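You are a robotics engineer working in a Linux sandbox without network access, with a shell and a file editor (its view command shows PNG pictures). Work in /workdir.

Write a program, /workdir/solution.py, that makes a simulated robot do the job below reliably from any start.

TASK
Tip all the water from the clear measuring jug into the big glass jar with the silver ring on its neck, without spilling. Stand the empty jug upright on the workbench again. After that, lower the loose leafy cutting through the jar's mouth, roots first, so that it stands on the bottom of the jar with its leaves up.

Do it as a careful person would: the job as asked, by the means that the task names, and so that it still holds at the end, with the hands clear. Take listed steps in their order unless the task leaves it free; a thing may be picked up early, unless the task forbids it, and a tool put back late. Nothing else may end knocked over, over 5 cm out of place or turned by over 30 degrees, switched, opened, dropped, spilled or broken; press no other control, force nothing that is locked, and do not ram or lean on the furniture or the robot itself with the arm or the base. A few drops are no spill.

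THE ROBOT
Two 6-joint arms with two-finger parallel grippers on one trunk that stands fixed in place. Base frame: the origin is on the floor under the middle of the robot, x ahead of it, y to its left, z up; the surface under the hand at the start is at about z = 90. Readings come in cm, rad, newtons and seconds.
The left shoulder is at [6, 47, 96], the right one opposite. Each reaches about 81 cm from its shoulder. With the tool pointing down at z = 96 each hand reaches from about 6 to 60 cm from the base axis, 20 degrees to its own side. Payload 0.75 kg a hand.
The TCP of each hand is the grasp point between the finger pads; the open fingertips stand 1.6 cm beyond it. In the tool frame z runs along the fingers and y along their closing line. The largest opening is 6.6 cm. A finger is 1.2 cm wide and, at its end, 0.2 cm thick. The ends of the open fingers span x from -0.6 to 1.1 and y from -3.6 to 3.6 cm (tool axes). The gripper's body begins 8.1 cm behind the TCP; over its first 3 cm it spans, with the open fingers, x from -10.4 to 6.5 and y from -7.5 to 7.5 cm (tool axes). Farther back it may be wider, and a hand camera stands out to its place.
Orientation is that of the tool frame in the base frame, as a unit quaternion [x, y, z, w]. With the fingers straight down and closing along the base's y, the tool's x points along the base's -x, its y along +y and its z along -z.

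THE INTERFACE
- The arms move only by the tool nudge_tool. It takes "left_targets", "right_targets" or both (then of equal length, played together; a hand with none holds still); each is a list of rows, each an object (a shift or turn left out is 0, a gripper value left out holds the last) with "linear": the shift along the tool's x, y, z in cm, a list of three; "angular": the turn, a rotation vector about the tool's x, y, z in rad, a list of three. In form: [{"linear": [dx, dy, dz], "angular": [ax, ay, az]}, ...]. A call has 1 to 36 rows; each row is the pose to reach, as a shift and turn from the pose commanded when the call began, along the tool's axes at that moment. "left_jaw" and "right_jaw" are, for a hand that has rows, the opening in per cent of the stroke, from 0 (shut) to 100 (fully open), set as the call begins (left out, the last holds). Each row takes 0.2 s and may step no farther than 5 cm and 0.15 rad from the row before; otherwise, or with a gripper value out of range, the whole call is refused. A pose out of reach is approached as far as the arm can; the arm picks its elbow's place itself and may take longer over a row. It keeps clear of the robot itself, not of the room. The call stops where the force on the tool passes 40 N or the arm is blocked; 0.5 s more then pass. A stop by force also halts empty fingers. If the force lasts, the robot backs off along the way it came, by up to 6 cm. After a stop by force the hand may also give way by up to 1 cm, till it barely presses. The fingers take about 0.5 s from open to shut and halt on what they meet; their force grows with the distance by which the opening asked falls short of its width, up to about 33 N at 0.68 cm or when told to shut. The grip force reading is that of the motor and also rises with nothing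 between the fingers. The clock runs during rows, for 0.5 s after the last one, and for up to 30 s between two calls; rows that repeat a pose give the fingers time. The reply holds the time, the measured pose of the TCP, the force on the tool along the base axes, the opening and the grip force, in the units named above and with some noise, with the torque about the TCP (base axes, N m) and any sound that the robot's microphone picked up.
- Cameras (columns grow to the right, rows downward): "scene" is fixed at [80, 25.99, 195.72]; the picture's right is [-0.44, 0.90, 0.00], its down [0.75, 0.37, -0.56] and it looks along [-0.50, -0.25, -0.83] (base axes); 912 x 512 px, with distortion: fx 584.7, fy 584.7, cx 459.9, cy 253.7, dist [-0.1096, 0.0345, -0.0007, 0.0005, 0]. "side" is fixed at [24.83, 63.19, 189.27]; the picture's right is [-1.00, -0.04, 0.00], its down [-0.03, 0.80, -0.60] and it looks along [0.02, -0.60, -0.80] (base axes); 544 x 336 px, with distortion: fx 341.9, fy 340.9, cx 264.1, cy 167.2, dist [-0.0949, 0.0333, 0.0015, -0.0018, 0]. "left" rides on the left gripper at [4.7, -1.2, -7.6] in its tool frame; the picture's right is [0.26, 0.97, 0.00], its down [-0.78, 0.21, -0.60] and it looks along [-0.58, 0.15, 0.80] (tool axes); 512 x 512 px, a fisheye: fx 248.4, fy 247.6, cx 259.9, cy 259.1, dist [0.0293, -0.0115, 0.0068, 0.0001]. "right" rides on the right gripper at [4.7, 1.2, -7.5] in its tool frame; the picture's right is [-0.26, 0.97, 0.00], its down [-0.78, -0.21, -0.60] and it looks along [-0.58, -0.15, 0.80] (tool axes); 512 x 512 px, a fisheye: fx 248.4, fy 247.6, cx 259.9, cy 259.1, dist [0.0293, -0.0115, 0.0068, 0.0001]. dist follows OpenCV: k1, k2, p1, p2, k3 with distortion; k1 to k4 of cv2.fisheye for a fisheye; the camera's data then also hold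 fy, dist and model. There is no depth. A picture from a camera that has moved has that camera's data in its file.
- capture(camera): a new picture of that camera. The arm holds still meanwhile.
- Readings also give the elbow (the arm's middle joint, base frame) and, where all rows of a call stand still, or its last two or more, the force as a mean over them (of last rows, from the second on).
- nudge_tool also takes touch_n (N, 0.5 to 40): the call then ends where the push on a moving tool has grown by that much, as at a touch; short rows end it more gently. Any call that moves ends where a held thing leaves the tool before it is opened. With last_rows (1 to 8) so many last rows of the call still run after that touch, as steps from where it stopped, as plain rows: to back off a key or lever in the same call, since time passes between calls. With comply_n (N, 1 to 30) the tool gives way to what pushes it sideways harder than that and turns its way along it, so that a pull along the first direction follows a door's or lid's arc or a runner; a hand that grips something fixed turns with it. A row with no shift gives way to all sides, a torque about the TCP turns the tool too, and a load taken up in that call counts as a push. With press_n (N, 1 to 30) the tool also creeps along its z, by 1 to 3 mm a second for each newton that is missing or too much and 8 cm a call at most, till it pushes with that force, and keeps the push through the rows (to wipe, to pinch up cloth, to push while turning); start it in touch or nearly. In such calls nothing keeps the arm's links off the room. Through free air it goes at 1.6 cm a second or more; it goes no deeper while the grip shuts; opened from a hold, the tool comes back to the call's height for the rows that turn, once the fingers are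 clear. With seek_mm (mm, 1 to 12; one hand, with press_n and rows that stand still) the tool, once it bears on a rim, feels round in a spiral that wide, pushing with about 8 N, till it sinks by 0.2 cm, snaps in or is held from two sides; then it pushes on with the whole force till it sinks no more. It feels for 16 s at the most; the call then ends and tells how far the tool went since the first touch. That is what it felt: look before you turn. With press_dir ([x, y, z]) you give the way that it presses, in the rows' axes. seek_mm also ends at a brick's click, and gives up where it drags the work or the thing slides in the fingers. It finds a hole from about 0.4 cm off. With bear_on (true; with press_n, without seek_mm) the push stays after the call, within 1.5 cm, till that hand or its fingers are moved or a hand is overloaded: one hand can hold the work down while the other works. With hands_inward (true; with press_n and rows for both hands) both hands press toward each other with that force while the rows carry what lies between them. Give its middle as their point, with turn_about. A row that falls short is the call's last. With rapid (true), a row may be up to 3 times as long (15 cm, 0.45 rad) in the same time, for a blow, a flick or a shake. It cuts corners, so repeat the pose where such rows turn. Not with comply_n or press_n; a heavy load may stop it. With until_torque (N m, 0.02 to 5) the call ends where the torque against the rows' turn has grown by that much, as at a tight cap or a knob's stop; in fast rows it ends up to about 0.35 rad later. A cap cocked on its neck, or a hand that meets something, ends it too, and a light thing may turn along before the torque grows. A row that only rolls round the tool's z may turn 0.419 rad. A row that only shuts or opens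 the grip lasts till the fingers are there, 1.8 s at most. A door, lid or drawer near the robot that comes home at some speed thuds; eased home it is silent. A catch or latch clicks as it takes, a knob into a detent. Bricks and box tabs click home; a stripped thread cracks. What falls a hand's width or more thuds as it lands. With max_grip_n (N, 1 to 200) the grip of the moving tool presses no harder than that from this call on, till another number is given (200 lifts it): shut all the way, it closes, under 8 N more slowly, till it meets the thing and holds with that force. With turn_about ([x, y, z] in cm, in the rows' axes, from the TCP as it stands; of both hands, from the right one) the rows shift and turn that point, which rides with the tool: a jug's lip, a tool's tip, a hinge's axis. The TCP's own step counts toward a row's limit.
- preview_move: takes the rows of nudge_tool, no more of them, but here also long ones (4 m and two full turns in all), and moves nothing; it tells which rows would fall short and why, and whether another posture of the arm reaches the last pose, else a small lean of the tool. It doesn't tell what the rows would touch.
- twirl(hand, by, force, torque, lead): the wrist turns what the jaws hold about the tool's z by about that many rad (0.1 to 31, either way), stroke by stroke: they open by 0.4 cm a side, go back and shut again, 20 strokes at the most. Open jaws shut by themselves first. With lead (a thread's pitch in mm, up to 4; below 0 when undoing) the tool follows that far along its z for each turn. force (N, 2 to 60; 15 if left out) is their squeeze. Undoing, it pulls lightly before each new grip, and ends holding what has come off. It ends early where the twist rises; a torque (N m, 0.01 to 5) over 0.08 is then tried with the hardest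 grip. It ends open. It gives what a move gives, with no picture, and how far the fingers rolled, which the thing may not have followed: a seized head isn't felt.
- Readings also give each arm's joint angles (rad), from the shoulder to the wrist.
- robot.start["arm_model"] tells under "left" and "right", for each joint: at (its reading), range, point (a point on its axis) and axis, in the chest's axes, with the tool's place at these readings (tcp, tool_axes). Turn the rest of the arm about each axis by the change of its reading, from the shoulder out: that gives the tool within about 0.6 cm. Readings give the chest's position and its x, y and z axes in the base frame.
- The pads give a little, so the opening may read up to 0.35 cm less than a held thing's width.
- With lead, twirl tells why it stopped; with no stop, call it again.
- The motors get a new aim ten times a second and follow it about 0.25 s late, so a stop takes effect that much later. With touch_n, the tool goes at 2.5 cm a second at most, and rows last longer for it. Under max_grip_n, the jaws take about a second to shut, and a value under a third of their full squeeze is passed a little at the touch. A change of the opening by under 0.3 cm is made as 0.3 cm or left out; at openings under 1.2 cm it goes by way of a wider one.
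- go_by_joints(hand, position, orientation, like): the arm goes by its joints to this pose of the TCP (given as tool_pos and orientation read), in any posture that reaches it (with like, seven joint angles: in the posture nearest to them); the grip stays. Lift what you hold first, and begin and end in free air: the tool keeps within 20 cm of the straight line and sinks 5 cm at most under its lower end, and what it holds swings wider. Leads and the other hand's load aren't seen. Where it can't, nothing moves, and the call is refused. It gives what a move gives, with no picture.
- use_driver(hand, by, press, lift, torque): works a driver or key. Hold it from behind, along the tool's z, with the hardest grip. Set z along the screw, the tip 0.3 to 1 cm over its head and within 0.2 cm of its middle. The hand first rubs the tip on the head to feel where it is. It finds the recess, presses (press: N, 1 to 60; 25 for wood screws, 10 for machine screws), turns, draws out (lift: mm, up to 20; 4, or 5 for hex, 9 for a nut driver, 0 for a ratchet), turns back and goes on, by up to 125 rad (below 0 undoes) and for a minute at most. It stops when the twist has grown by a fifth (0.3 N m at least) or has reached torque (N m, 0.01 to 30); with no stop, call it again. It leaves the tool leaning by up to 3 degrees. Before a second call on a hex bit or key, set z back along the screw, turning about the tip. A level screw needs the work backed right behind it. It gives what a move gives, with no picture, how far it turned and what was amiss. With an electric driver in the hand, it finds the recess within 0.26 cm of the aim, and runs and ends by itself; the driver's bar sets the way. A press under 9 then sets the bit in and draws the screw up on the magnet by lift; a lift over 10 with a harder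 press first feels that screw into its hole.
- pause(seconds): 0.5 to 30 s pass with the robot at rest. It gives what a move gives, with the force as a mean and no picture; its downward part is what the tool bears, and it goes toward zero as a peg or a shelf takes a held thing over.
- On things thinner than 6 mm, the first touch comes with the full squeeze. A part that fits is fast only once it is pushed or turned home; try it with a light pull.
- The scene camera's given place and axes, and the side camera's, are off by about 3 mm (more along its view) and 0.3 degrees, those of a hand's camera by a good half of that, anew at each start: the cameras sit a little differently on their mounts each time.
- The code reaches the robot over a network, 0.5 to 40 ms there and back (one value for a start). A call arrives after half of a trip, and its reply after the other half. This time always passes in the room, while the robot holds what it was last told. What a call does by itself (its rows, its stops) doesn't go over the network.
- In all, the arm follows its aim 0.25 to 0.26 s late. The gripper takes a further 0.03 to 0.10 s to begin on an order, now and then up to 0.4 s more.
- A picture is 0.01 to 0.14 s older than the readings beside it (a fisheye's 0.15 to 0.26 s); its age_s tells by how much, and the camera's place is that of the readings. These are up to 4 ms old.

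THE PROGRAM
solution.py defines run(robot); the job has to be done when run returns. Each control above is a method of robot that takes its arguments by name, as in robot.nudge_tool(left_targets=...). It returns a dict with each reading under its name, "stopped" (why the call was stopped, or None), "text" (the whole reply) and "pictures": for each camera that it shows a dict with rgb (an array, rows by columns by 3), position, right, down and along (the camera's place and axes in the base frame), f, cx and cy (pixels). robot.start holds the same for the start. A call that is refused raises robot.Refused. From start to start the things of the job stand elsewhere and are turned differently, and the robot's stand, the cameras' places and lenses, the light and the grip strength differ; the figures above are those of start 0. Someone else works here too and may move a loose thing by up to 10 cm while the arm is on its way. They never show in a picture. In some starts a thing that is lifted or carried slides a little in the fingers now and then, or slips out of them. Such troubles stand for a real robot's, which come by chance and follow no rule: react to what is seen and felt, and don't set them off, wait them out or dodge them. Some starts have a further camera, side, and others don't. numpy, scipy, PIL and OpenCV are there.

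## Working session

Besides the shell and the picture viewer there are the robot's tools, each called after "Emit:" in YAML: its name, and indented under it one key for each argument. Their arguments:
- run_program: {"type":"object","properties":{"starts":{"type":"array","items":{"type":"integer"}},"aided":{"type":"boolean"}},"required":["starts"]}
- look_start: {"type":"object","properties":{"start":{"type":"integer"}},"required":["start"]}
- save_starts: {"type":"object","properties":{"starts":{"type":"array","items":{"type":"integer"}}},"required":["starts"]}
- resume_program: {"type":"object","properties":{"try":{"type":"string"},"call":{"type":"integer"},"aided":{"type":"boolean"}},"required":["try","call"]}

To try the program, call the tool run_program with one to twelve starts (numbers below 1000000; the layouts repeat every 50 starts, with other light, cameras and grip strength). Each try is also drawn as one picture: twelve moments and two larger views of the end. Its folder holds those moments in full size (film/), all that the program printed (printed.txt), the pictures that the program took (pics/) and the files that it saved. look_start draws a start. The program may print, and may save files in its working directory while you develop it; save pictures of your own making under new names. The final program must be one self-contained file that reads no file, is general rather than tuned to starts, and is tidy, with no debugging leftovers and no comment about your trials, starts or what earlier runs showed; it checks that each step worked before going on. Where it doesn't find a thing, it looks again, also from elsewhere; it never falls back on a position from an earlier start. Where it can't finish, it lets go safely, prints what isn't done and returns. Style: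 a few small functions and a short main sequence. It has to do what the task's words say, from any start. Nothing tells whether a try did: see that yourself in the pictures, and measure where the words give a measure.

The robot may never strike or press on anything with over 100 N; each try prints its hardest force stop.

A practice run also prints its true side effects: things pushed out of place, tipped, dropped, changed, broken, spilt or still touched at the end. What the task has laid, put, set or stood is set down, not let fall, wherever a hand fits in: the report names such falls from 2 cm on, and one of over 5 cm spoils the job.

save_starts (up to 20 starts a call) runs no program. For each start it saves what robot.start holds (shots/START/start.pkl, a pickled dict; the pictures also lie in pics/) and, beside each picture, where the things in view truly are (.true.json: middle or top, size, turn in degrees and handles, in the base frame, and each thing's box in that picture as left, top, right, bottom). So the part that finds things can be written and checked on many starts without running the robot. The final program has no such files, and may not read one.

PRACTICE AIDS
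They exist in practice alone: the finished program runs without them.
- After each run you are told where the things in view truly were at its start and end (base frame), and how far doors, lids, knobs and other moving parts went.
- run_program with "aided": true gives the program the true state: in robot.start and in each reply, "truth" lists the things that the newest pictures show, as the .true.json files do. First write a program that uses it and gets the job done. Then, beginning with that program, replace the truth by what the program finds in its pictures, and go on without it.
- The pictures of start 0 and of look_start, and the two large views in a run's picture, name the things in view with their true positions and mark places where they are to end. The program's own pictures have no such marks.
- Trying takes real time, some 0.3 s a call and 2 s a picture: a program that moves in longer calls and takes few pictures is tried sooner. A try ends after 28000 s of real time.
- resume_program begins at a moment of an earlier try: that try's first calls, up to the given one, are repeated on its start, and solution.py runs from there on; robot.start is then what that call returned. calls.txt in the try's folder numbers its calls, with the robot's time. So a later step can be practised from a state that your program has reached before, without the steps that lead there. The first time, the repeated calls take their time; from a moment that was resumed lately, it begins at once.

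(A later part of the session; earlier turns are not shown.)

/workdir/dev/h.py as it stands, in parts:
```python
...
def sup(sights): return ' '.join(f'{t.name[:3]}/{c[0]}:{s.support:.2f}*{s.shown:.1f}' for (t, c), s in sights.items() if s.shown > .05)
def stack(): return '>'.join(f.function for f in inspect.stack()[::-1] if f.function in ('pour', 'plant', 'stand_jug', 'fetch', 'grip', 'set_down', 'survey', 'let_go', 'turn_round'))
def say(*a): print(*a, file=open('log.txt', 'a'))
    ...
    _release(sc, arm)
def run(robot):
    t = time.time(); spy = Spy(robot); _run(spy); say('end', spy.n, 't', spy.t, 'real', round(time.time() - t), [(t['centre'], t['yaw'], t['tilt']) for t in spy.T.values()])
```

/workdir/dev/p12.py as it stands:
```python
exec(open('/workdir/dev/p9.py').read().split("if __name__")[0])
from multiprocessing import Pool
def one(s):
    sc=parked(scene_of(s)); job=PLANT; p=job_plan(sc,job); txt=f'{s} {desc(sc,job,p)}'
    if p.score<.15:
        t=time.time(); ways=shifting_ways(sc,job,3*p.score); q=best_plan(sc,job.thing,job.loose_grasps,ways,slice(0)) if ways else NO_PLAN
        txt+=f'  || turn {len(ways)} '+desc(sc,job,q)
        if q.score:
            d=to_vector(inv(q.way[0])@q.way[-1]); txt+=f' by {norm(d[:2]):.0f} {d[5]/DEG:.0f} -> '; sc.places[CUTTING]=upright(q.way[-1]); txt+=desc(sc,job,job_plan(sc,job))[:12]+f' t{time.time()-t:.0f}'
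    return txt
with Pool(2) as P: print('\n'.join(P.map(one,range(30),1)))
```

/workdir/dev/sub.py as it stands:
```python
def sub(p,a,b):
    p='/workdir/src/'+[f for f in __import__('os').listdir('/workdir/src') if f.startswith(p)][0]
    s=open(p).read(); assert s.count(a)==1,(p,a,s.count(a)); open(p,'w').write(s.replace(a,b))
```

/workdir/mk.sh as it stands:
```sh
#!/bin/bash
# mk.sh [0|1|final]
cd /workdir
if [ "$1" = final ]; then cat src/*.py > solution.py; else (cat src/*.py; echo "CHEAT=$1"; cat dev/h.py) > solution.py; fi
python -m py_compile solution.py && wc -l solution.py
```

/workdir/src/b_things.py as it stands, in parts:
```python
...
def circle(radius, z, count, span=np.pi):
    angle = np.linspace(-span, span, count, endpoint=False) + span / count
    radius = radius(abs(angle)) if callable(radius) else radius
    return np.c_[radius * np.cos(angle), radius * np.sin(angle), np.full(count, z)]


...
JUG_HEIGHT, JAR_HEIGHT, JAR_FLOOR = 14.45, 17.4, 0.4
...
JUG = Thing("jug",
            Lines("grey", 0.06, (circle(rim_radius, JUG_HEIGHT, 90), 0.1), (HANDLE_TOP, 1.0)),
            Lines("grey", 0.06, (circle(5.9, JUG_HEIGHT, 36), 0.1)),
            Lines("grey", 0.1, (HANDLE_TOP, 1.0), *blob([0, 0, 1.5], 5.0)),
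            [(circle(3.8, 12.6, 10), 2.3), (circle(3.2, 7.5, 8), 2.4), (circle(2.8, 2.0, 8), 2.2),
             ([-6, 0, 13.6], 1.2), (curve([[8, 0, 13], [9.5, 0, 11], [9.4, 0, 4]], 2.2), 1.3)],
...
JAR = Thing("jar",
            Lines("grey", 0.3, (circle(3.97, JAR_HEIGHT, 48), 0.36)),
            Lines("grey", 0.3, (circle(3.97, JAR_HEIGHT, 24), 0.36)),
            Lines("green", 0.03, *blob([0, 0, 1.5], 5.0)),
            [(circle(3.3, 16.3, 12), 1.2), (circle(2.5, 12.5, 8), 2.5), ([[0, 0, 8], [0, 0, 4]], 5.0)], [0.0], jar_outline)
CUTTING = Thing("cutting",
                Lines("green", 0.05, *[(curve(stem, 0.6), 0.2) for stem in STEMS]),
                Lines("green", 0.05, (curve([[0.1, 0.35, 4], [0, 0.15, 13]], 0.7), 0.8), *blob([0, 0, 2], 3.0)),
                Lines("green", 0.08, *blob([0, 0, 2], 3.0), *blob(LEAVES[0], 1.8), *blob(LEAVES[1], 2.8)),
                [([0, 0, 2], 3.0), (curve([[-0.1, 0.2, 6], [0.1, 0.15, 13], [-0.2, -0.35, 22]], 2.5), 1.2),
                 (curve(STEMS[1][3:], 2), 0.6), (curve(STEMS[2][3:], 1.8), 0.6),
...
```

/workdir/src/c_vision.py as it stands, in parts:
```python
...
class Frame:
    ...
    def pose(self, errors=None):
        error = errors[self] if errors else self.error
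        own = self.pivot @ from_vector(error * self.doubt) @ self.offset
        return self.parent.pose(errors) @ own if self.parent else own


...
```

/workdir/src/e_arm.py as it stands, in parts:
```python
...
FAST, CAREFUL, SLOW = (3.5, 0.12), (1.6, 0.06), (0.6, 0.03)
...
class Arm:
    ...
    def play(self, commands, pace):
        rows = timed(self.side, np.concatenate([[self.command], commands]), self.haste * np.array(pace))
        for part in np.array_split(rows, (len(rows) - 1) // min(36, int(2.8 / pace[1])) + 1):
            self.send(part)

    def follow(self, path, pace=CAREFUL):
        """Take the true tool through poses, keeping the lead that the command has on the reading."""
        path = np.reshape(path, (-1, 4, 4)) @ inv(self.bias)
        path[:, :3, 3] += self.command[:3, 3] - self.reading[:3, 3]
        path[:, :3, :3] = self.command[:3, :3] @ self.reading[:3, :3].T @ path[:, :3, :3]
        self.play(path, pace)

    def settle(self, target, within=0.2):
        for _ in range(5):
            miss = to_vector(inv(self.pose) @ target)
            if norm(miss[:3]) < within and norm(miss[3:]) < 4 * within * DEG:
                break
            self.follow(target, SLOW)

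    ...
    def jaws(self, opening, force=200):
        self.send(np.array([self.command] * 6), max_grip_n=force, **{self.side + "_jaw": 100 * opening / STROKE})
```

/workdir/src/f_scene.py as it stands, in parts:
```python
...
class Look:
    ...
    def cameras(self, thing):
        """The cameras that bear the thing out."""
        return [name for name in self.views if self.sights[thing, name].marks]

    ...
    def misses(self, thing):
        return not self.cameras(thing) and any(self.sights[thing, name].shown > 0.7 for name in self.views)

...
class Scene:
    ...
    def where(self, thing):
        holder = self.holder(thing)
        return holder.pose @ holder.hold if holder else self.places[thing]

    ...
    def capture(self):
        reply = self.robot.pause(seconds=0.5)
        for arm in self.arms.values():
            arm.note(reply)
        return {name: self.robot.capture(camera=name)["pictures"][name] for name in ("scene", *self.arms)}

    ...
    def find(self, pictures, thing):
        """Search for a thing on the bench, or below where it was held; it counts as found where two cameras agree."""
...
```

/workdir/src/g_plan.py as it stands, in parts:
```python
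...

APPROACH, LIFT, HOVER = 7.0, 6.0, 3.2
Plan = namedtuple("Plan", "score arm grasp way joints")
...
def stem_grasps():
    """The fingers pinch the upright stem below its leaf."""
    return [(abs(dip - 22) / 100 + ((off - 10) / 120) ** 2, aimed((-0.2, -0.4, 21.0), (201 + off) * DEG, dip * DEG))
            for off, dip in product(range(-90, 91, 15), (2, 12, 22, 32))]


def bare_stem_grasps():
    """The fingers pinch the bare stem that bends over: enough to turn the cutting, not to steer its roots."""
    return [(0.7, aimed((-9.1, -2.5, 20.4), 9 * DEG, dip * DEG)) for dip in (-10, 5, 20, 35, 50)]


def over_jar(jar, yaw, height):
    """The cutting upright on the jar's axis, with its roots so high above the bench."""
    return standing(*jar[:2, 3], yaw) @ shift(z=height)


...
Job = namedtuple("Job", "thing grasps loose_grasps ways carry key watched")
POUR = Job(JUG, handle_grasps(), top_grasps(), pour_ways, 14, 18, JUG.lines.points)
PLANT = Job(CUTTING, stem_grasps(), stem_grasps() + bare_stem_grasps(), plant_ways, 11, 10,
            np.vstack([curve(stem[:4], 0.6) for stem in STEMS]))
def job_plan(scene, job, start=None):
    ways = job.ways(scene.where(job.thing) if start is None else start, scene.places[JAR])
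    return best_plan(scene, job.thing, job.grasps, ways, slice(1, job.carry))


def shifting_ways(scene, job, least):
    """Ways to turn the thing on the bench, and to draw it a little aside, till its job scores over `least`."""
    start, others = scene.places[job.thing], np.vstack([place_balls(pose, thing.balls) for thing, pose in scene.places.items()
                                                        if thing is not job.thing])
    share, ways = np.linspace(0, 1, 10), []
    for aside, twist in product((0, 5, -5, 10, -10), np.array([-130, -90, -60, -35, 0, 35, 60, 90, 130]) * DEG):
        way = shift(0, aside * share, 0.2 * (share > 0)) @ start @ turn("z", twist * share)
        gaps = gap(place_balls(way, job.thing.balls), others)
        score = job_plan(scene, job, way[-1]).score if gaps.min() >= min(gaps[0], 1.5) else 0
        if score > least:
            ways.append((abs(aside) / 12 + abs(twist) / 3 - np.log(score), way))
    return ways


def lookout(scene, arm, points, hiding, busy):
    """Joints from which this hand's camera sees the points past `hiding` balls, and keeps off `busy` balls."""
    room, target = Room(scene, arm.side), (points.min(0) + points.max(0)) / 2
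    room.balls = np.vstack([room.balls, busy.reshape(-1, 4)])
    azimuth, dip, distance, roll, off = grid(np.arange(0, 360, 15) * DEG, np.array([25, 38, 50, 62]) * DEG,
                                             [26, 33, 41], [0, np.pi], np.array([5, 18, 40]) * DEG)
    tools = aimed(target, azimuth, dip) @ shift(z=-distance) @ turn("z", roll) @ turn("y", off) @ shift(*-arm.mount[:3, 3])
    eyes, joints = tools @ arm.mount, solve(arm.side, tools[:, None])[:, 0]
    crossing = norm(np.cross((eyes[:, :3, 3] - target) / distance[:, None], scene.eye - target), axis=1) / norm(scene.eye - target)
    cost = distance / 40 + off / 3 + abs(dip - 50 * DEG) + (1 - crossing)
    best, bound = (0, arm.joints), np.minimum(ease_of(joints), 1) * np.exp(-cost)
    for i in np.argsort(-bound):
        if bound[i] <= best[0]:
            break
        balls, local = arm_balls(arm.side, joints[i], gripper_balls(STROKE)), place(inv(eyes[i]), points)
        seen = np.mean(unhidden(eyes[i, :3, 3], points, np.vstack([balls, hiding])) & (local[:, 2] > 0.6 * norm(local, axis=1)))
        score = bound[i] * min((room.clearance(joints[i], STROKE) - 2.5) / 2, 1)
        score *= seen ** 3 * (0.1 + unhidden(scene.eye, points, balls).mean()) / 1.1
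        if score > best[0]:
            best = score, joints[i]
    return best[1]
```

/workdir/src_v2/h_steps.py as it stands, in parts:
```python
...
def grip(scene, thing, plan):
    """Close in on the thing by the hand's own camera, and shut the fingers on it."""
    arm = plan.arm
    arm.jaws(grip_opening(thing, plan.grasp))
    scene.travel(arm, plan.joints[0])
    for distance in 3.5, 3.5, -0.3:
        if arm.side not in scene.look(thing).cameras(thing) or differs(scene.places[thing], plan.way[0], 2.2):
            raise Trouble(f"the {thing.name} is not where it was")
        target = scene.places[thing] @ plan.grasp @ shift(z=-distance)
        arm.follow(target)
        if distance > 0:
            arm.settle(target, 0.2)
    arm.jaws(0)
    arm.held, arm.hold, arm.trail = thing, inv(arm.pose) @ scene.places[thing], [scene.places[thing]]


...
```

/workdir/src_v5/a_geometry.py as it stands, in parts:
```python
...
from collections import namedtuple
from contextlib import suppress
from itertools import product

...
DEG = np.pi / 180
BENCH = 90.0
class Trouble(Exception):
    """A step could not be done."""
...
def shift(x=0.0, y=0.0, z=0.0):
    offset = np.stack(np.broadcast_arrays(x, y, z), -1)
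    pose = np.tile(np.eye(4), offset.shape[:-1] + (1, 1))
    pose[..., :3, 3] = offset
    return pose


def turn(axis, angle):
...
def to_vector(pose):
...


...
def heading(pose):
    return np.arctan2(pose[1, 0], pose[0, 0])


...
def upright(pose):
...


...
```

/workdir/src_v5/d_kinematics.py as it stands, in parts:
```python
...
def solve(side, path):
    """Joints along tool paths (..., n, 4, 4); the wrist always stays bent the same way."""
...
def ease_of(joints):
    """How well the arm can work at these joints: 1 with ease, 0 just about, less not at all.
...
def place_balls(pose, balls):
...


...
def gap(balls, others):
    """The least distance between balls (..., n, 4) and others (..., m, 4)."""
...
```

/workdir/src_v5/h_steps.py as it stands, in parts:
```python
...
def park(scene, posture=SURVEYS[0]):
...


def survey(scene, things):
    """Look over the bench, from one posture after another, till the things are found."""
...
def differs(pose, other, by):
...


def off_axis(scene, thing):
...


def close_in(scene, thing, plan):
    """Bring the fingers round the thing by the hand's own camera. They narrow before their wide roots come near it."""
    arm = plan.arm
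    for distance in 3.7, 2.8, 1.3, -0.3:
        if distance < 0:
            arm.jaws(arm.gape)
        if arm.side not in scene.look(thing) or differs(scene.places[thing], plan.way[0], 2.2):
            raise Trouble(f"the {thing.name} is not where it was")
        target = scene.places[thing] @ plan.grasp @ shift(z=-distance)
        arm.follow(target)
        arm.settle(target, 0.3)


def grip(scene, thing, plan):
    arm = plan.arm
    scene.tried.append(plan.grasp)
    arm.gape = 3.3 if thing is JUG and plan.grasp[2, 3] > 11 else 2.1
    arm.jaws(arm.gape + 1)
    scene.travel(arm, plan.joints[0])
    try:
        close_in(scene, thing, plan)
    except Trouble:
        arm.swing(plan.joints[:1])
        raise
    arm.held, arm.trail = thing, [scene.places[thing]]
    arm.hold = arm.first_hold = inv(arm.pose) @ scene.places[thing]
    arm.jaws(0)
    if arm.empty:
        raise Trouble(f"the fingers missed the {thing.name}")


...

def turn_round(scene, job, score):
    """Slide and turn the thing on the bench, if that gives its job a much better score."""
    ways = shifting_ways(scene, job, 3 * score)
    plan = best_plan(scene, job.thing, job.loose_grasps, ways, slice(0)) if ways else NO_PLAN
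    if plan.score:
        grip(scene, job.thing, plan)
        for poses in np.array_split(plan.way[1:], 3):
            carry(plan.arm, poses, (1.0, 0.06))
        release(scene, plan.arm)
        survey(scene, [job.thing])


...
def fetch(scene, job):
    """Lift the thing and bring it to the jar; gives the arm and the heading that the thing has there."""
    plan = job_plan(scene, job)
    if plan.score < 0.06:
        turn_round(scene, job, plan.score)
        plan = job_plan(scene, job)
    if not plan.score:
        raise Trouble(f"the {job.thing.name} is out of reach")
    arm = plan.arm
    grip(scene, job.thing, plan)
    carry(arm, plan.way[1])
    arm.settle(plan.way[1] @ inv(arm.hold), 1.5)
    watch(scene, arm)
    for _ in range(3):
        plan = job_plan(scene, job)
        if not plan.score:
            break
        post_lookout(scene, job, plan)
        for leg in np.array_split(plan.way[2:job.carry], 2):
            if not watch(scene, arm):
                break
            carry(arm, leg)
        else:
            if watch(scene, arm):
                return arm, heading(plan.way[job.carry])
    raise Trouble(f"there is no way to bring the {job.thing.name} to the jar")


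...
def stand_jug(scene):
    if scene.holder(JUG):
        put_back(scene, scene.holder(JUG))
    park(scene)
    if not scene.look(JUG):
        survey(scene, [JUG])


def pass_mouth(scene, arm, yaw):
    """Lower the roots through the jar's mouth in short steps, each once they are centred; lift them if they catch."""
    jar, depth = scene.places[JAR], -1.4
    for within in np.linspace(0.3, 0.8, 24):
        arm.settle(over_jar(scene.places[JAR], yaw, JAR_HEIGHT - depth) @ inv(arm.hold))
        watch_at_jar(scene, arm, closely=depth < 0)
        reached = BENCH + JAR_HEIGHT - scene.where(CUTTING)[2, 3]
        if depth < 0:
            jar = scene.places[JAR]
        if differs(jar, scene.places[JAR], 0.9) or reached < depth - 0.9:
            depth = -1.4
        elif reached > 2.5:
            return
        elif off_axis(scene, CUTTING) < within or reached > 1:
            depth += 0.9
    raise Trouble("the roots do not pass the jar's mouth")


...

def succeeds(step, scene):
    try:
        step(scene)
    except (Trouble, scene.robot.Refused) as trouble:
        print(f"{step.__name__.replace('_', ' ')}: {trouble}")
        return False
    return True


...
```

View /workdir/pics/a.png

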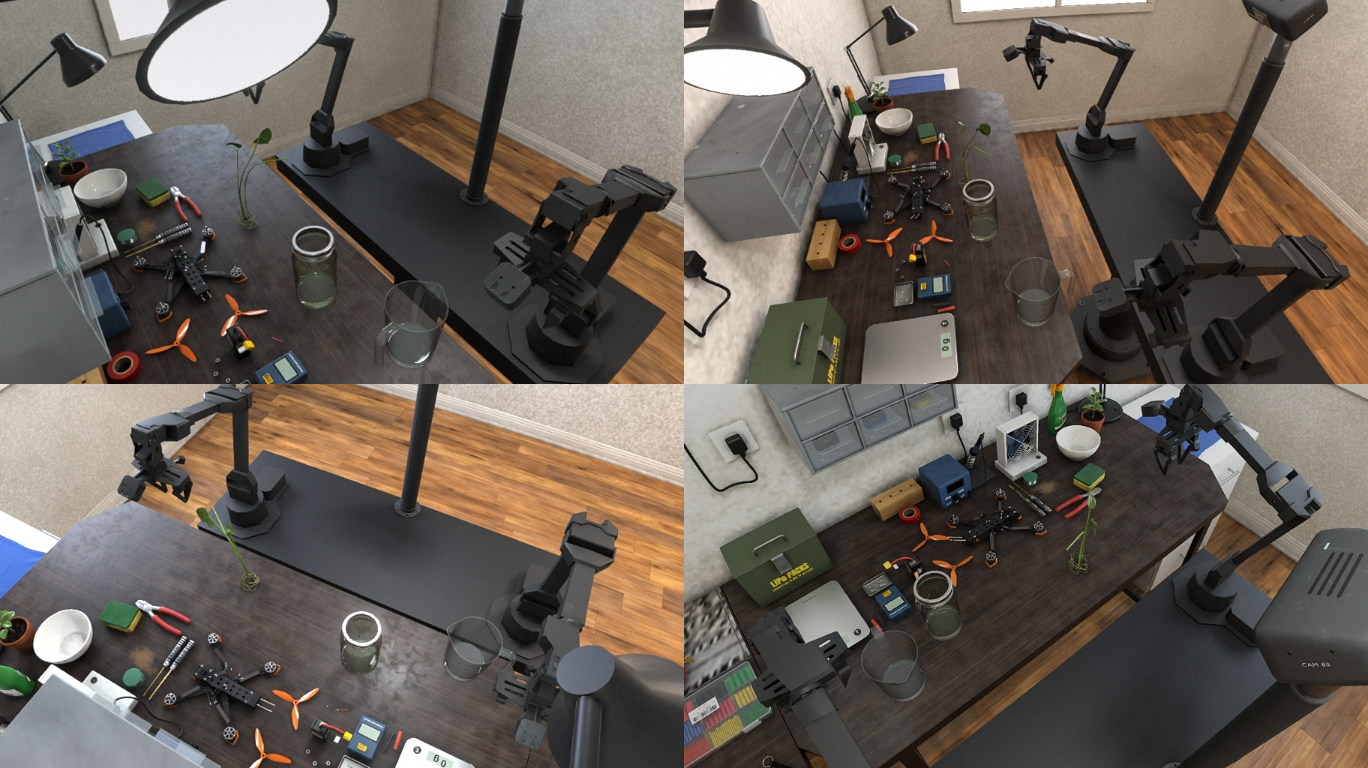

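```bash
cd /workdir; sed -i 's/stout/heavy/g' src/*.py; python - <<'E'
import sys; sys.path.insert(0,'dev')
from sub import sub
sub('b','A `heavy` thing keeps shut fingers apart and is felt when it is set down.','A `heavy` thing is gripped hard, keeps shut fingers apart and is felt when it is set down.')
sub('g','7.0, 6.0, 3.2','7.0, 6.0, 2.5')
sub('g','''def bare_stem_grasps():
    """The fingers pinch the bare stem that bends over: enough to turn the cutting, not to steer its roots."""
    return [(0.7, aimed''','''def bare_stem_grasps(cost):
    """The fingers pinch the bare stem that bends over: this reaches farther, but holds less firmly."""
    return [(cost, aimed''')
sub('g','PLANT = Job(CUTTING, stem_grasps(), stem_grasps() + bare_stem_grasps(), plant_ways, 11, 10,','PLANT = Job(CUTTING, stem_grasps() + bare_stem_grasps(3.9), stem_grasps() + bare_stem_grasps(1), plant_ways, 11, 10,')
s=open('src/g_plan.py').read(); a=s.index('def shifting_ways'); b=s.index('def lookout')
s=s[:a]+'''def shifting_ways(scene, job, least):
    """Ways to turn the thing on the bench and to move it along the row of things, till its job scores over `least`."""
    start, share, ways = scene.places[job.thing], np.linspace(0, 1, 10), []
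    others = np.vstack([place_balls(pose, thing.balls) for thing, pose in scene.places.items() if thing is not job.thing])
    front = min(pose[0, 3] for pose in scene.places.values()) - start[0, 3]
    heights = np.interp(share, [0, 0.1, 0.9, 1], [0, 1, 1, 0]) * (0.2 if job.thing.heavy else 2.0)
    for x, y, twist in product({0, front}, np.arange(-20, 11, 5) * np.sign(start[1, 3]),
                               np.array([-130, -90, -60, -35, 0, 35, 60, 90, 130]) * DEG):
        way = shift(x * share, y * share, heights) @ start @ turn("z", twist * share)
        gaps = gap(place_balls(way, job.thing.balls), others)
        score = job_plan(scene, job, way[-1]).score if gaps.min() >= min(gaps[0], 1.5) else 0
        if score > least:
            ways.append((np.hypot(x, y) / 12 + abs(twist) / 3 - np.log(score), way))
    return ways


'''+s[b:]
open('src/g_plan.py','w').write(s)

sub('h','if arm.side not in scene.look(thing) or','if arm.side not in scene.look(thing).cameras(thing) or')
s=open('src/h_steps.py').read(); a=s.index('    arm.held, arm.trail = thing'); b=s.index('def turn_round')
s=s[:a]+'''    arm.held, arm.trail, arm.spot = thing, [arm.pose], scene.places[thing]
    arm.hold = arm.first_hold = inv(arm.pose) @ scene.places[thing]
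    arm.jaws(0, 200 if thing.heavy else 10)
    if arm.empty:
        raise Trouble(f"the fingers missed the {thing.name}")


def carry(arm, poses, pace=CAREFUL):
    """Take the held thing through poses, and remember the way."""
    tools = np.reshape(poses, (-1, 4, 4)) @ inv(arm.hold)
    arm.trail += list(tools)
    arm.follow(tools, pace)


def watch(scene, arm, closely=False):
    """Measure the held thing and the jar afresh; gives whether the jar stands where it stood."""
    jar, look = scene.places[JAR], scene.look(arm.held)
    if look.misses(JAR):
        raise Trouble("the jar is not where it was")
    if arm.empty or not set(look.cameras(arm.held)) - {arm.side if closely else None}:
        raise Trouble(f"the {arm.held.name} is not seen in the fingers")
    if norm((arm.hold @ inv(arm.first_hold))[:3, 3]) > (2 if arm.held.heavy else 3.2):
        raise Trouble(f"the {arm.held.name} has slid in the fingers")
    return not differs(scene.places[JAR], jar, 2)


def watch_at_jar(scene, arm, closely):
    if not watch(scene, arm, closely):
        raise Trouble("the jar has moved")


def height_of(scene, thing):
    return scene.where(thing)[2, 3] - BENCH


def release(scene, arm):
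    scene.places[arm.held] = upright(scene.where(arm.held))
    arm.held, arm.slipped, start = None, False, arm.pose
    arm.jaws(arm.gape)
    for distance in 1.5, 3.5, APPROACH:
        arm.follow(start @ shift(z=-distance))


def set_down(scene, arm, friction):
    """Lower the held thing till it is on its spot, or pushes on it harder than friction does; let go and draw back."""
    for _ in range(12):
        height = scene.where(arm.held)[2, 3] - arm.spot[2, 3]
        if height < (-1 if arm.held.heavy else -0.05) or arm.upthrust > np.interp(height, [0.3, 1.5], [friction + 3, 25]):
            break
        arm.follow(shift(z=height - 0.4) @ arm.spot @ inv(arm.hold), SLOW)
    release(scene, arm)


def put_back(scene, arm):
    """Take the held thing back the way it came, a little higher where the arm reaches, and stand it down."""
    trail = np.array(arm.trail)
    nearest = norm(to_vector(inv(arm.pose) @ trail) * [1, 1, 1, 10, 10, 10], axis=1).argmin()
    back = max((shift(z=up) @ trail[:nearest + 1][::-1] for up in (1.5, 0)),
               key=lambda path: min(ease_of(solve(arm.side, path)).min(), 0.05))[:-1]
    for first in range(0, len(back), 6):
        arm.follow(back[first:first + 6])
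    arm.spot = shift(*arm.spot[:3, 3]) @ turn("z", heading(trail[0] @ arm.hold))
    arm.follow(shift(z=2.2) @ arm.spot @ inv(arm.hold))
    friction = arm.upthrust
    scene.look(arm.held)
    arm.settle(shift(z=1.2) @ arm.spot @ inv(arm.hold), 0.3)
    set_down(scene, arm, friction)


'''+s[b:]
a=s.index('def pass_mouth'); b=s.index('def succeeds')
s=s[:a]+'''def pass_mouth(scene, arm):
    """Lower the roots into the jar's mouth. If they catch on the ring, lift them straight up and aim a little aside."""
    for aside in np.vstack([np.zeros((2, 3)), circle(0.4, 0, 5)[[0, 2, 4, 1, 3]], circle(0.7, 0, 7)]):
        for heights in (2.3, 2.0, 1.7), (1.3, 1.0, 0.7), (0.4, -1.1):
            watch_at_jar(scene, arm, closely=True)
            for height in heights:
                target = shift(*aside) @ over_jar(scene.places[JAR], heading(scene.where(CUTTING)), JAR_HEIGHT + height)
                arm.follow(target @ inv(arm.hold), SLOW)
        scene.look(CUTTING)
        if height_of(scene, CUTTING) < JAR_HEIGHT - 0.65:
            return
        arm.play([shift(z=3.5) @ arm.command], SLOW)
    raise Trouble("the roots do not pass the jar's mouth")


def plant(scene):
    survey(scene, [JAR, CUTTING])
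    if off_axis(scene, CUTTING) < 3:
        return
    arm, _ = fetch(scene, PLANT)
    pass_mouth(scene, arm)
    arm.spot = over_jar(scene.places[JAR], heading(scene.where(CUTTING)), JAR_FLOOR)
    arm.trail = [arm.spot @ inv(arm.hold)]
    for height in 13, 6, 1.5:
        arm.follow(shift(z=height) @ arm.trail[0], (1.0, 0.03))
    set_down(scene, arm, arm.upthrust)
    seen = scene.look(CUTTING).cameras(CUTTING)
    park(scene)
    if not seen or off_axis(scene, CUTTING) > 3:
        raise Trouble("the cutting is not seen standing in the jar")


def bears(scene, arm):
    """Whether the hand still bears its thing; a light one may hang on it after it has slipped."""
    if arm.held.heavy or not arm.empty:
        return not arm.empty
    return len(scene.look(arm.held).cameras(arm.held)) > 1 and height_of(scene, arm.held) > 1.5


def let_go(scene):
    """Stand down whatever is held, see where the things are now, and draw back the hands."""
    for arm in scene.arms.values():
        if arm.held:
            (put_back if bears(scene, arm) else release)(scene, arm)
    pictures = scene.capture()
    for thing in list(scene.places):
        scene.find(pictures, thing)
    park(scene)


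'''+s[b:]
open('src/h_steps.py','w').write(s)
sub('h','    if not scene.look(JUG):','    if not scene.look(JUG).cameras(JUG):')
sub('h','''    for _ in range(3):
        plan = job_plan(scene, job)''','''    for _ in range(5):
        plan = job_plan(scene, job)''')
sub('h','''            if not watch(scene, arm):
                break''','''            if not watch(scene, arm) or differs(inv(plan.grasp), arm.hold, 2):
                break''')
sub('a','from contextlib import suppress\n','')
sub('h','except (Trouble, scene.robot.Refused) as','except (Trouble, ValueError, scene.robot.Refused) as')
E
OMP_NUM_THREADS=1 OPENBLAS_NUM_THREADS=1 python dev/p12.py | grep turn
```

```text
0 0.02 r dip 2 e 0.1 fold 0.72 j5 0.3 cl 1.2  || turn 45 0.10 r dip 22 e 1.5 fold 1.57 j5 1.5 cl 15.7 by 16 -0 -> 0.55 l dip 1 t12
7 0.08 r dip 2 e 0.4 fold 0.96 j5 0.4 cl 1.1  || turn 0 NONE
9 0.00 l Bdip 35 e 0.2 fold 0.80 j5 0.7 cl 4.6  || turn 36 0.09 r dip 22 e 1.2 fold 1.27 j5 1.0 cl 13.8 by 10 60 -> 0.36 l dip 1 t6
10 0.08 r dip 2 e 0.3 fold 0.91 j5 0.5 cl 1.1  || turn 0 NONE
13 0.03 r dip 2 e 0.1 fold 0.75 j5 0.3 cl 1.4  || turn 17 0.02 r dip 22 e 1.1 fold 1.24 j5 1.5 cl 12.0 by 17 35 -> 0.17 l dip 1 t12
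14 0.08 r dip 12 e 0.2 fold 0.86 j5 0.6 cl 2.2  || turn 15 0.04 r Bdip 35 e 1.3 fold 2.14 j5 0.7 cl 18.3 by 10 0 -> 0.28 l dip 1 t14
19 0.13 l dip 2 e 0.4 fold 0.96 j5 0.3 cl 1.4  || turn 0 NONE
24 0.07 r dip 2 e 0.3 fold 0.86 j5 0.3 cl 1.2  || turn 23 0.07 r dip 22 e 2.2 fold 1.98 j5 0.8 cl 14.9 by 15 0 -> 0.25 l dip 1 t15
26 0.02 r dip 2 e 0.1 fold 0.68 j5 0.3 cl 1.5  || turn 0 NONE
```

```bash
cd /workdir; python - <<'E'
import sys; sys.path.insert(0,'dev')
from sub import sub
sub('h','''    arm.spot = over_jar(scene.places[JAR], heading(scene.where(CUTTING)), JAR_FLOOR)
''','''    arm.spot = shift(z=JAR_FLOOR) @ upright(scene.where(CUTTING))
''')
s=open('dev/h.py').read()
s=s.replace("def run(robot):\n","""if 'plant' in MODE:
    def pour(scene): survey(scene, [JAR, JUG, CUTTING])
    def stand_jug(scene): pass
def run(robot):
""").replace("'set_down', 'survey'","'put_back', 'survey'")
open('dev/h.py','w').write(s)
s=open('mk.sh').read().replace('echo "CHEAT=$1"','echo "CHEAT=$1; MODE=\'$2\'"'); open('mk.sh','w').write(s)
E
./mk.sh 0 plant
```

```text
1256 solution.py
```

Emit:
run_program:
  starts: [10,19,20,18,14,7]
  aided: true

```text
start 10: the program ran to its end; ended at 276 s after 206 calls; force stops 0; side effects: none; picture: runs/019_start10/film.png
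truly, at the start (base frame, cm): measuring jug middle [47.8, 29.0, 97.2], turned -128.0 degrees; big mason jar middle [39.8, 5.3, 98.7], turned 172.0 degrees; workbench top top [68.5, -18.0, 90.0], turned -90.0 degrees; pothos cutting middle [39.6, -33.4, 103.9], turned 103.0 degrees; mason jar top [39.8, 5.3, 90.4], turned 172.0 degrees; bottle opener middle [45.5, 60.4, 90.6], turned -146.0 degrees; case clip middle [57.8, 62.1, 91.3], turned to -0.0 degrees (shut 0.0, open 90.0); pliers middle [61.4, -44.1, 90.8], turned -90.0 degrees; jar ring middle [39.8, 5.3, 106.6], turned 172.0 degrees; kitchen scale tare button middle [63.9, 31.5, 91.9], slid to -0.0 (shut 0.0, open 0.2); second drone motor middle [61.7, -26.2, 91.9], turned to -0.0 degrees (shut 0.0, open 360.0)
truly, at the end (base frame, cm): measuring jug middle [47.8, 29.0, 97.2], turned -128.0 degrees; big mason jar middle [39.8, 5.3, 98.7], turned 172.0 degrees; workbench top top [68.5, -18.0, 90.0], turned -90.0 degrees; pothos cutting middle [44.0, 8.2, 104.3], turned -170.0 degrees; mason jar top [39.8, 5.3, 90.4], turned 172.0 degrees; jar ring middle [39.8, 5.3, 106.6], turned 172.0 degrees
truly, parts that move: case clip turns from 0 (shut) to 90 (open) degrees: -0 at the start, -0 to -0 on the way, -0 at the end; kitchen scale tare button slides from 0 (shut) to 2 (open) mm: -0 at the start, -0 to -0 on the way, -0 at the end; second drone motor turns from 0 (shut) to 360 (open) degrees: -0 at the start, -0 to -0 on the way, -0 at the end; second drone motor turns from 0 (shut) to 360 (open) degrees: -0 at the start, -0 to -0 on the way, -0 at the end; second drone motor turns from 0 (shut) to 360 (open) degrees: -0 at the start, -0 to -0 on the way, -0 at the end

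start 19: the program ran to its end; ended at 334 s after 268 calls; force stops 0; side effects: none; picture: runs/019_start19/film.png
truly, at the start (base frame, cm): measuring jug middle [43.0, 33.0, 97.2], turned -21.0 degrees; big mason jar middle [45.7, 2.9, 98.7], turned 118.0 degrees; workbench top top [63.5, -18.0, 90.0], turned -90.0 degrees; pothos cutting middle [37.1, -18.6, 103.9], turned 108.0 degrees; mason jar top [45.7, 2.9, 90.4], turned 118.0 degrees; bottle opener middle [40.5, 60.4, 90.6], turned -146.0 degrees; pliers middle [56.4, -44.1, 90.8], turned -90.0 degrees; case clip middle [52.8, 62.1, 91.3], turned to -0.0 degrees (shut 0.0, open 90.0); kitchen scale tare button middle [58.9, 31.5, 91.9], slid to -0.0 (shut 0.0, open 0.2); sponge middle [63.0, -53.5, 91.6]; second drone motor middle [56.7, -26.2, 91.9], turned to -0.0 degrees (shut 0.0, open 360.0); 9 mm heat-shrink tube middle [61.1, 58.9, 90.6], turned -90.0 degrees; 9 mm heat-shrink tube middle [61.1, 59.9, 90.6], turned -90.0 degrees; 9 mm heat-shrink tube middle [61.2, 60.9, 90.6], turned -90.0 degrees; 9 mm heat-shrink tube middle [61.2, 61.9, 90.6], turned -90.0 degrees; 9 mm heat-shrink tube middle [61.2, 62.9, 90.6], turned -90.0 degrees
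truly, at the end (base frame, cm): measuring jug middle [43.0, 33.0, 97.2], turned -21.0 degrees; big mason jar middle [45.7, 2.9, 98.7], turned 118.0 degrees; workbench top top [63.5, -18.0, 90.0], turned -90.0 degrees; pothos cutting middle [50.3, 1.8, 104.3], turned 144.0 degrees; mason jar top [45.7, 2.9, 90.4], turned 118.0 degrees; bottle opener middle [40.5, 60.4, 90.6], turned -146.0 degrees
truly, parts that move: case clip turns from 0 (shut) to 90 (open) degrees: -0 at the start, -0 to -0 on the way, -0 at the end; kitchen scale tare button slides from 0 (shut) to 2 (open) mm: -0 at the start, -0 to -0 on the way, -0 at the end; second drone motor turns from 0 (shut) to 360 (open) degrees: -0 at the start, -0 to -0 on the way, -0 at the end; second drone motor turns from 0 (shut) to 360 (open) degrees: -0 at the start, -0 to -0 on the way, -0 at the end; second drone motor turns from 0 (shut) to 360 (open) degrees: -0 at the start, -0 to -0 on the way, -0 at the end

start 20: the program ran to its end; ended at 221 s after 157 calls; force stops 0; side effects: none; picture: runs/019_start20/film.png
truly, at the start (base frame, cm): measuring jug middle [33.6, 33.4, 97.2], turned 100.0 degrees; big mason jar middle [36.8, 6.1, 98.7], turned -151.0 degrees; workbench top top [63.5, -18.0, 90.0], turned -90.0 degrees; pothos cutting middle [43.2, -15.9, 103.9], turned -91.0 degrees; mason jar top [36.8, 6.1, 90.4], turned -151.0 degrees; bottle opener middle [40.5, 60.4, 90.6], turned -146.0 degrees; key ring middle [43.7, 62.5, 90.3], turned to -0.5 degrees (shut -5.0, open 150.0); pliers middle [56.4, -44.1, 90.8], turned -90.0 degrees; case clip middle [52.8, 62.1, 91.3], turned to -0.0 degrees (shut 0.0, open 90.0); 4 mm heat-shrink tube middle [55.7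, 65.2, 90.7], turned -90.0 degrees; kitchen scale tare button middle [58.9, 31.5, 91.9], slid to -0.0 (shut 0.0, open 0.2); 4 mm heat-shrink tube middle [55.7, 65.6, 90.7], turned -90.0 degrees; 4 mm heat-shrink tube middle [55.9, 66.8, 90.7], turned -89.0 degrees; second drone motor middle [56.7, -26.2, 91.9], turned to -0.0 degrees (shut 0.0, open 360.0); sponge middle [63.0, -53.5, 91.6]; 9 mm heat-shrink tube middle [61.2, 57.9, 90.6], turned -90.0 degrees
truly, at the end (base frame, cm): measuring jug middle [33.6, 33.4, 97.2], turned 100.0 degrees; big mason jar middle [36.8, 6.1, 98.7], turned -151.0 degrees; workbench top top [63.5, -18.0, 90.0], turned -90.0 degrees; pothos cutting middle [35.4, 10.4, 104.3], turned -96.0 degrees; mason jar top [36.8, 6.1, 90.4], turned -151.0 degrees; jar ring middle [36.8, 6.1, 106.6], turned -151.0 degrees
truly, parts that move: key ring turns from -5 (shut) to 150 (open) degrees: -0.5 at the start, -0.5 to -0.5 on the way, -0.5 at the end; case clip turns from 0 (shut) to 90 (open) degrees: -0 at the start, -0 to -0 on the way, -0 at the end; kitchen scale tare button slides from 0 (shut) to 2 (open) mm: -0 at the start, -0 to -0 on the way, -0 at the end; second drone motor turns from 0 (shut) to 360 (open) degrees: -0 at the start, -0 to -0 on the way, -0 at the end; second drone motor turns from 0 (shut) to 360 (open) degrees: -0 at the start, -0 to -0 on the way, -0 at the end; second drone motor turns from 0 (shut) to 360 (open) degrees: -0 at the start, -0 to -0 on the way, -0 at the end; second drone motor turns from 0 (shut) to 360 (open) degrees: -0 at the start, -0 to -0 on the way, -0 at the end; second drone motor turns from 0 (shut) to 360 (open) degrees: -0 at the start, -0 to -0 on the way, -0 at the end

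start 18: the program ran to its end; ended at 163 s after 105 calls; force stops 0; side effects: none; picture: runs/019_start18/film.png
truly, at the start (base frame, cm): measuring jug middle [42.4, 29.6, 97.2], turned 80.0 degrees; big mason jar middle [31.1, 5.2, 98.7], turned 48.0 degrees; workbench top top [58.5, -18.0, 90.0], turned -90.0 degrees; pothos cutting middle [35.0, -17.5, 103.9], turned -119.0 degrees; mason jar top [31.1, 5.2, 90.4], turned 48.0 degrees; bottle opener middle [35.5, 60.4, 90.6], turned -146.0 degrees; key ring middle [38.7, 62.5, 90.3], turned to -0.5 degrees (shut -5.0, open 150.0); pliers middle [51.4, -44.1, 90.8], turned -90.0 degrees; case clip middle [47.8, 62.1, 91.3], turned to -0.0 degrees (shut 0.0, open 90.0); 4 mm heat-shrink tube middle [50.8, 57.6, 90.7], turned -90.0 degrees; 4 mm heat-shrink tube middle [51.1, 63.0, 90.7], turned -90.0 degrees; 4 mm heat-shrink tube middle [50.9, 64.3, 90.7], turned -90.0 degrees; 4 mm heat-shrink tube middle [50.7, 65.2, 90.7], turned -90.0 degrees; kitchen scale tare button middle [53.9, 31.5, 91.9], slid to -0.0 (shut 0.0, open 0.2); 4 mm heat-shrink tube middle [51.2, 64.8, 90.7], turned -90.0 degrees; 4 mm heat-shrink tube middle [50.7, 65.6, 90.7], turned -90.0 degrees
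truly, at the end (base frame, cm): measuring jug middle [42.4, 29.6, 97.2], turned 80.0 degrees; big mason jar middle [31.1, 5.2, 98.7], turned 48.0 degrees; workbench top top [58.5, -18.0, 90.0], turned -90.0 degrees; pothos cutting middle [32.3, 9.6, 104.3], turned -122.0 degrees; mason jar top [31.1, 5.2, 90.4], turned 48.0 degrees; jar ring middle [31.1, 5.2, 106.6], turned 48.0 degrees; pliers middle [51.4, -44.1, 90.8], turned -90.0 degrees
truly, parts that move: key ring turns from -5 (shut) to 150 (open) degrees: -0.5 at the start, -0.5 to -0.5 on the way, -0.5 at the end; case clip turns from 0 (shut) to 90 (open) degrees: -0 at the start, -0 to -0 on the way, -0 at the end; kitchen scale tare button slides from 0 (shut) to 2 (open) mm: -0 at the start, -0 to -0 on the way, -0 at the end; second drone motor turns from 0 (shut) to 360 (open) degrees: -0 at the start, -0 to -0 on the way, -0 at the end; second drone motor turns from 0 (shut) to 360 (open) degrees: -0 at the start, -0 to -0 on the way, -0 at the end; second drone motor turns from 0 (shut) to 360 (open) degrees: -0 at the start, -0 to -0 on the way, -0 at the end; second drone motor turns from 0 (shut) to 360 (open) degrees: -0 at the start, -0 to -0 on the way, -0 at the end; second drone motor turns from 0 (shut) to 360 (open) degrees: -0 at the start, -0 to -0 on the way, -0 at the end

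start 14: the program ran to its end; ended at 176 s after 107 calls; force stops 0; side effects: none; picture: runs/019_start14/film.png
truly, at the start (base frame, cm): measuring jug middle [31.0, 36.7, 97.2], turned 75.0 degrees; big mason jar middle [33.1, 6.1, 98.7], turned -49.0 degrees; workbench top top [58.5, -18.0, 90.0], turned -90.0 degrees; pothos cutting middle [35.5, -23.6, 103.9], turned 15.0 degrees; mason jar top [33.1, 6.1, 90.4], turned -49.0 degrees; bottle opener middle [35.5, 60.4, 90.6], turned -146.0 degrees; key ring middle [38.7, 62.5, 90.3], turned to -0.5 degrees (shut -5.0, open 150.0); pliers middle [51.4, -44.1, 90.8], turned -90.0 degrees; case clip middle [47.8, 62.1, 91.3], turned to -0.0 degrees (shut 0.0, open 90.0); 4 mm heat-shrink tube middle [50.8, 57.6, 90.7], turned -90.0 degrees; 4 mm heat-shrink tube middle [51.0, 58.1, 90.7], turned -90.0 degrees; 4 mm heat-shrink tube middle [51.0, 57.4, 90.4], turned -90.0 degrees; 4 mm heat-shrink tube middle [51.1, 58.5, 90.7], turned -90.0 degrees; 4 mm heat-shrink tube middle [51.0, 58.9, 90.7], turned -90.0 degrees; 4 mm heat-shrink tube middle [51.1, 59.3, 90.7], turned -90.0 degrees; 4 mm heat-shrink tube middle [51.0, 59.7, 90.7], turned -90.0 degrees
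truly, at the end (base frame, cm): measuring jug middle [31.0, 36.7, 97.2], turned 75.0 degrees; big mason jar middle [33.1, 6.1, 98.7], turned -49.0 degrees; workbench top top [58.5, -18.0, 90.0], turned -90.0 degrees; pothos cutting middle [28.5, 6.7, 104.3], turned -36.0 degrees; mason jar top [33.1, 6.1, 90.4], turned -49.0 degrees; jar ring middle [33.1, 6.1, 106.6], turned -49.0 degrees; bottle opener middle [35.5, 60.4, 90.6], turned -146.0 degrees; pliers middle [51.4, -44.1, 90.8], turned -90.0 degrees
truly, parts that move: key ring turns from -5 (shut) to 150 (open) degrees: -0.5 at the start, -0.5 to -0.5 on the way, -0.5 at the end; case clip turns from 0 (shut) to 90 (open) degrees: -0 at the start, -0 to -0 on the way, -0 at the end; second drone motor turns from 0 (shut) to 360 (open) degrees: -0 at the start, -0 to -0 on the way, -0 at the end; second drone motor turns from 0 (shut) to 360 (open) degrees: -0 at the start, -0 to -0 on the way, -0 at the end; second drone motor turns from 0 (shut) to 360 (open) degrees: -0 at the start, -0 to -0 on the way, -0 at the end; second drone motor turns from 0 (shut) to 360 (open) degrees: -0 at the start, -0 to -0 on the way, -0 at the end; second drone motor turns from 0 (shut) to 360 (open) degrees: -0 at the start, -0 to -0 on the way, -0 at the end; kitchen scale tare button slides from 0 (shut) to 2 (open) mm: -0 at the start, -0 to -0 on the way, -0 at the end

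start 7: the program ran to its end; ended at 186 s after 106 calls; force stops 0; side effects: none; picture: runs/019_start7/film.png
truly, at the start (base frame, cm): measuring jug middle [33.7, 24.4, 97.2], turned -178.0 degrees; big mason jar middle [43.3, 2.6, 98.7], turned 167.0 degrees; workbench top top [58.5, -23.0, 90.0], turned -90.0 degrees; pothos cutting middle [34.2, -35.6, 103.9], turned 67.0 degrees; mason jar top [43.3, 2.6, 90.4], turned 167.0 degrees; bottle opener middle [35.5, 55.4, 90.6], turned -146.0 degrees; key ring middle [38.7, 57.5, 90.3], turned to -0.5 degrees (shut -5.0, open 150.0); case clip middle [47.8, 57.1, 91.3], turned to -0.0 degrees (shut 0.0, open 90.0); pliers middle [51.4, -49.1, 90.8], turned -90.0 degrees; 4 mm heat-shrink tube middle [51.0, 53.1, 90.7], turned -90.0 degrees; 4 mm heat-shrink tube middle [51.1, 54.3, 90.7], turned -90.0 degrees; 4 mm heat-shrink tube middle [51.0, 54.7, 90.7], turned -90.0 degrees; 4 mm heat-shrink tube middle [51.1, 56.4, 90.7], turned -90.0 degrees; 4 mm heat-shrink tube middle [50.8, 57.2, 90.7], turned -89.0 degrees; 4 mm heat-shrink tube middle [51.1, 58.0, 90.7], turned -90.0 degrees; 4 mm heat-shrink tube middle [50.9, 59.3, 90.7], turned -90.0 degrees
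truly, at the end (base frame, cm): measuring jug middle [33.7, 24.4, 97.2], turned -178.0 degrees; big mason jar middle [43.3, 2.6, 98.7], turned 167.0 degrees; workbench top top [58.5, -23.0, 90.0], turned -90.0 degrees; pothos cutting middle [47.5, 3.5, 104.3], turned 169.0 degrees; mason jar top [43.3, 2.6, 90.4], turned 167.0 degrees; second drone motor middle [51.7, -31.2, 91.9], turned to -0.0 degrees (shut 0.0, open 360.0); jar ring middle [43.3, 2.6, 106.6], turned 167.0 degrees; pliers middle [51.4, -49.1, 90.8], turned -90.0 degrees
truly, parts that move: key ring turns from -5 (shut) to 150 (open) degrees: -0.5 at the start, -0.5 to -0.5 on the way, -0.5 at the end; case clip turns from 0 (shut) to 90 (open) degrees: -0 at the start, -0 to -0 on the way, -0 at the end; second drone motor turns from 0 (shut) to 360 (open) degrees: -0 at the start, -0 to -0 on the way, -0 at the end; second drone motor turns from 0 (shut) to 360 (open) degrees: -0 at the start, -0 to -0 on the way, -0 at the end; second drone motor turns from 0 (shut) to 360 (open) degrees: -0 at the start, -0 to -0 on the way, -0 at the end; second drone motor turns from 0 (shut) to 360 (open) degrees: -0 at the start, -0 to -0 on the way, -0 at the end; top left parts cabinet drawer slides from 0 (shut) to 125 (open) mm: 0 at the start, 0 to 0 on the way, 0 at the end; top middle parts cabinet drawer slides from 0 (shut) to 125 (open) mm: 0 at the start, 0 to 0 on the way, 0 at the end
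```

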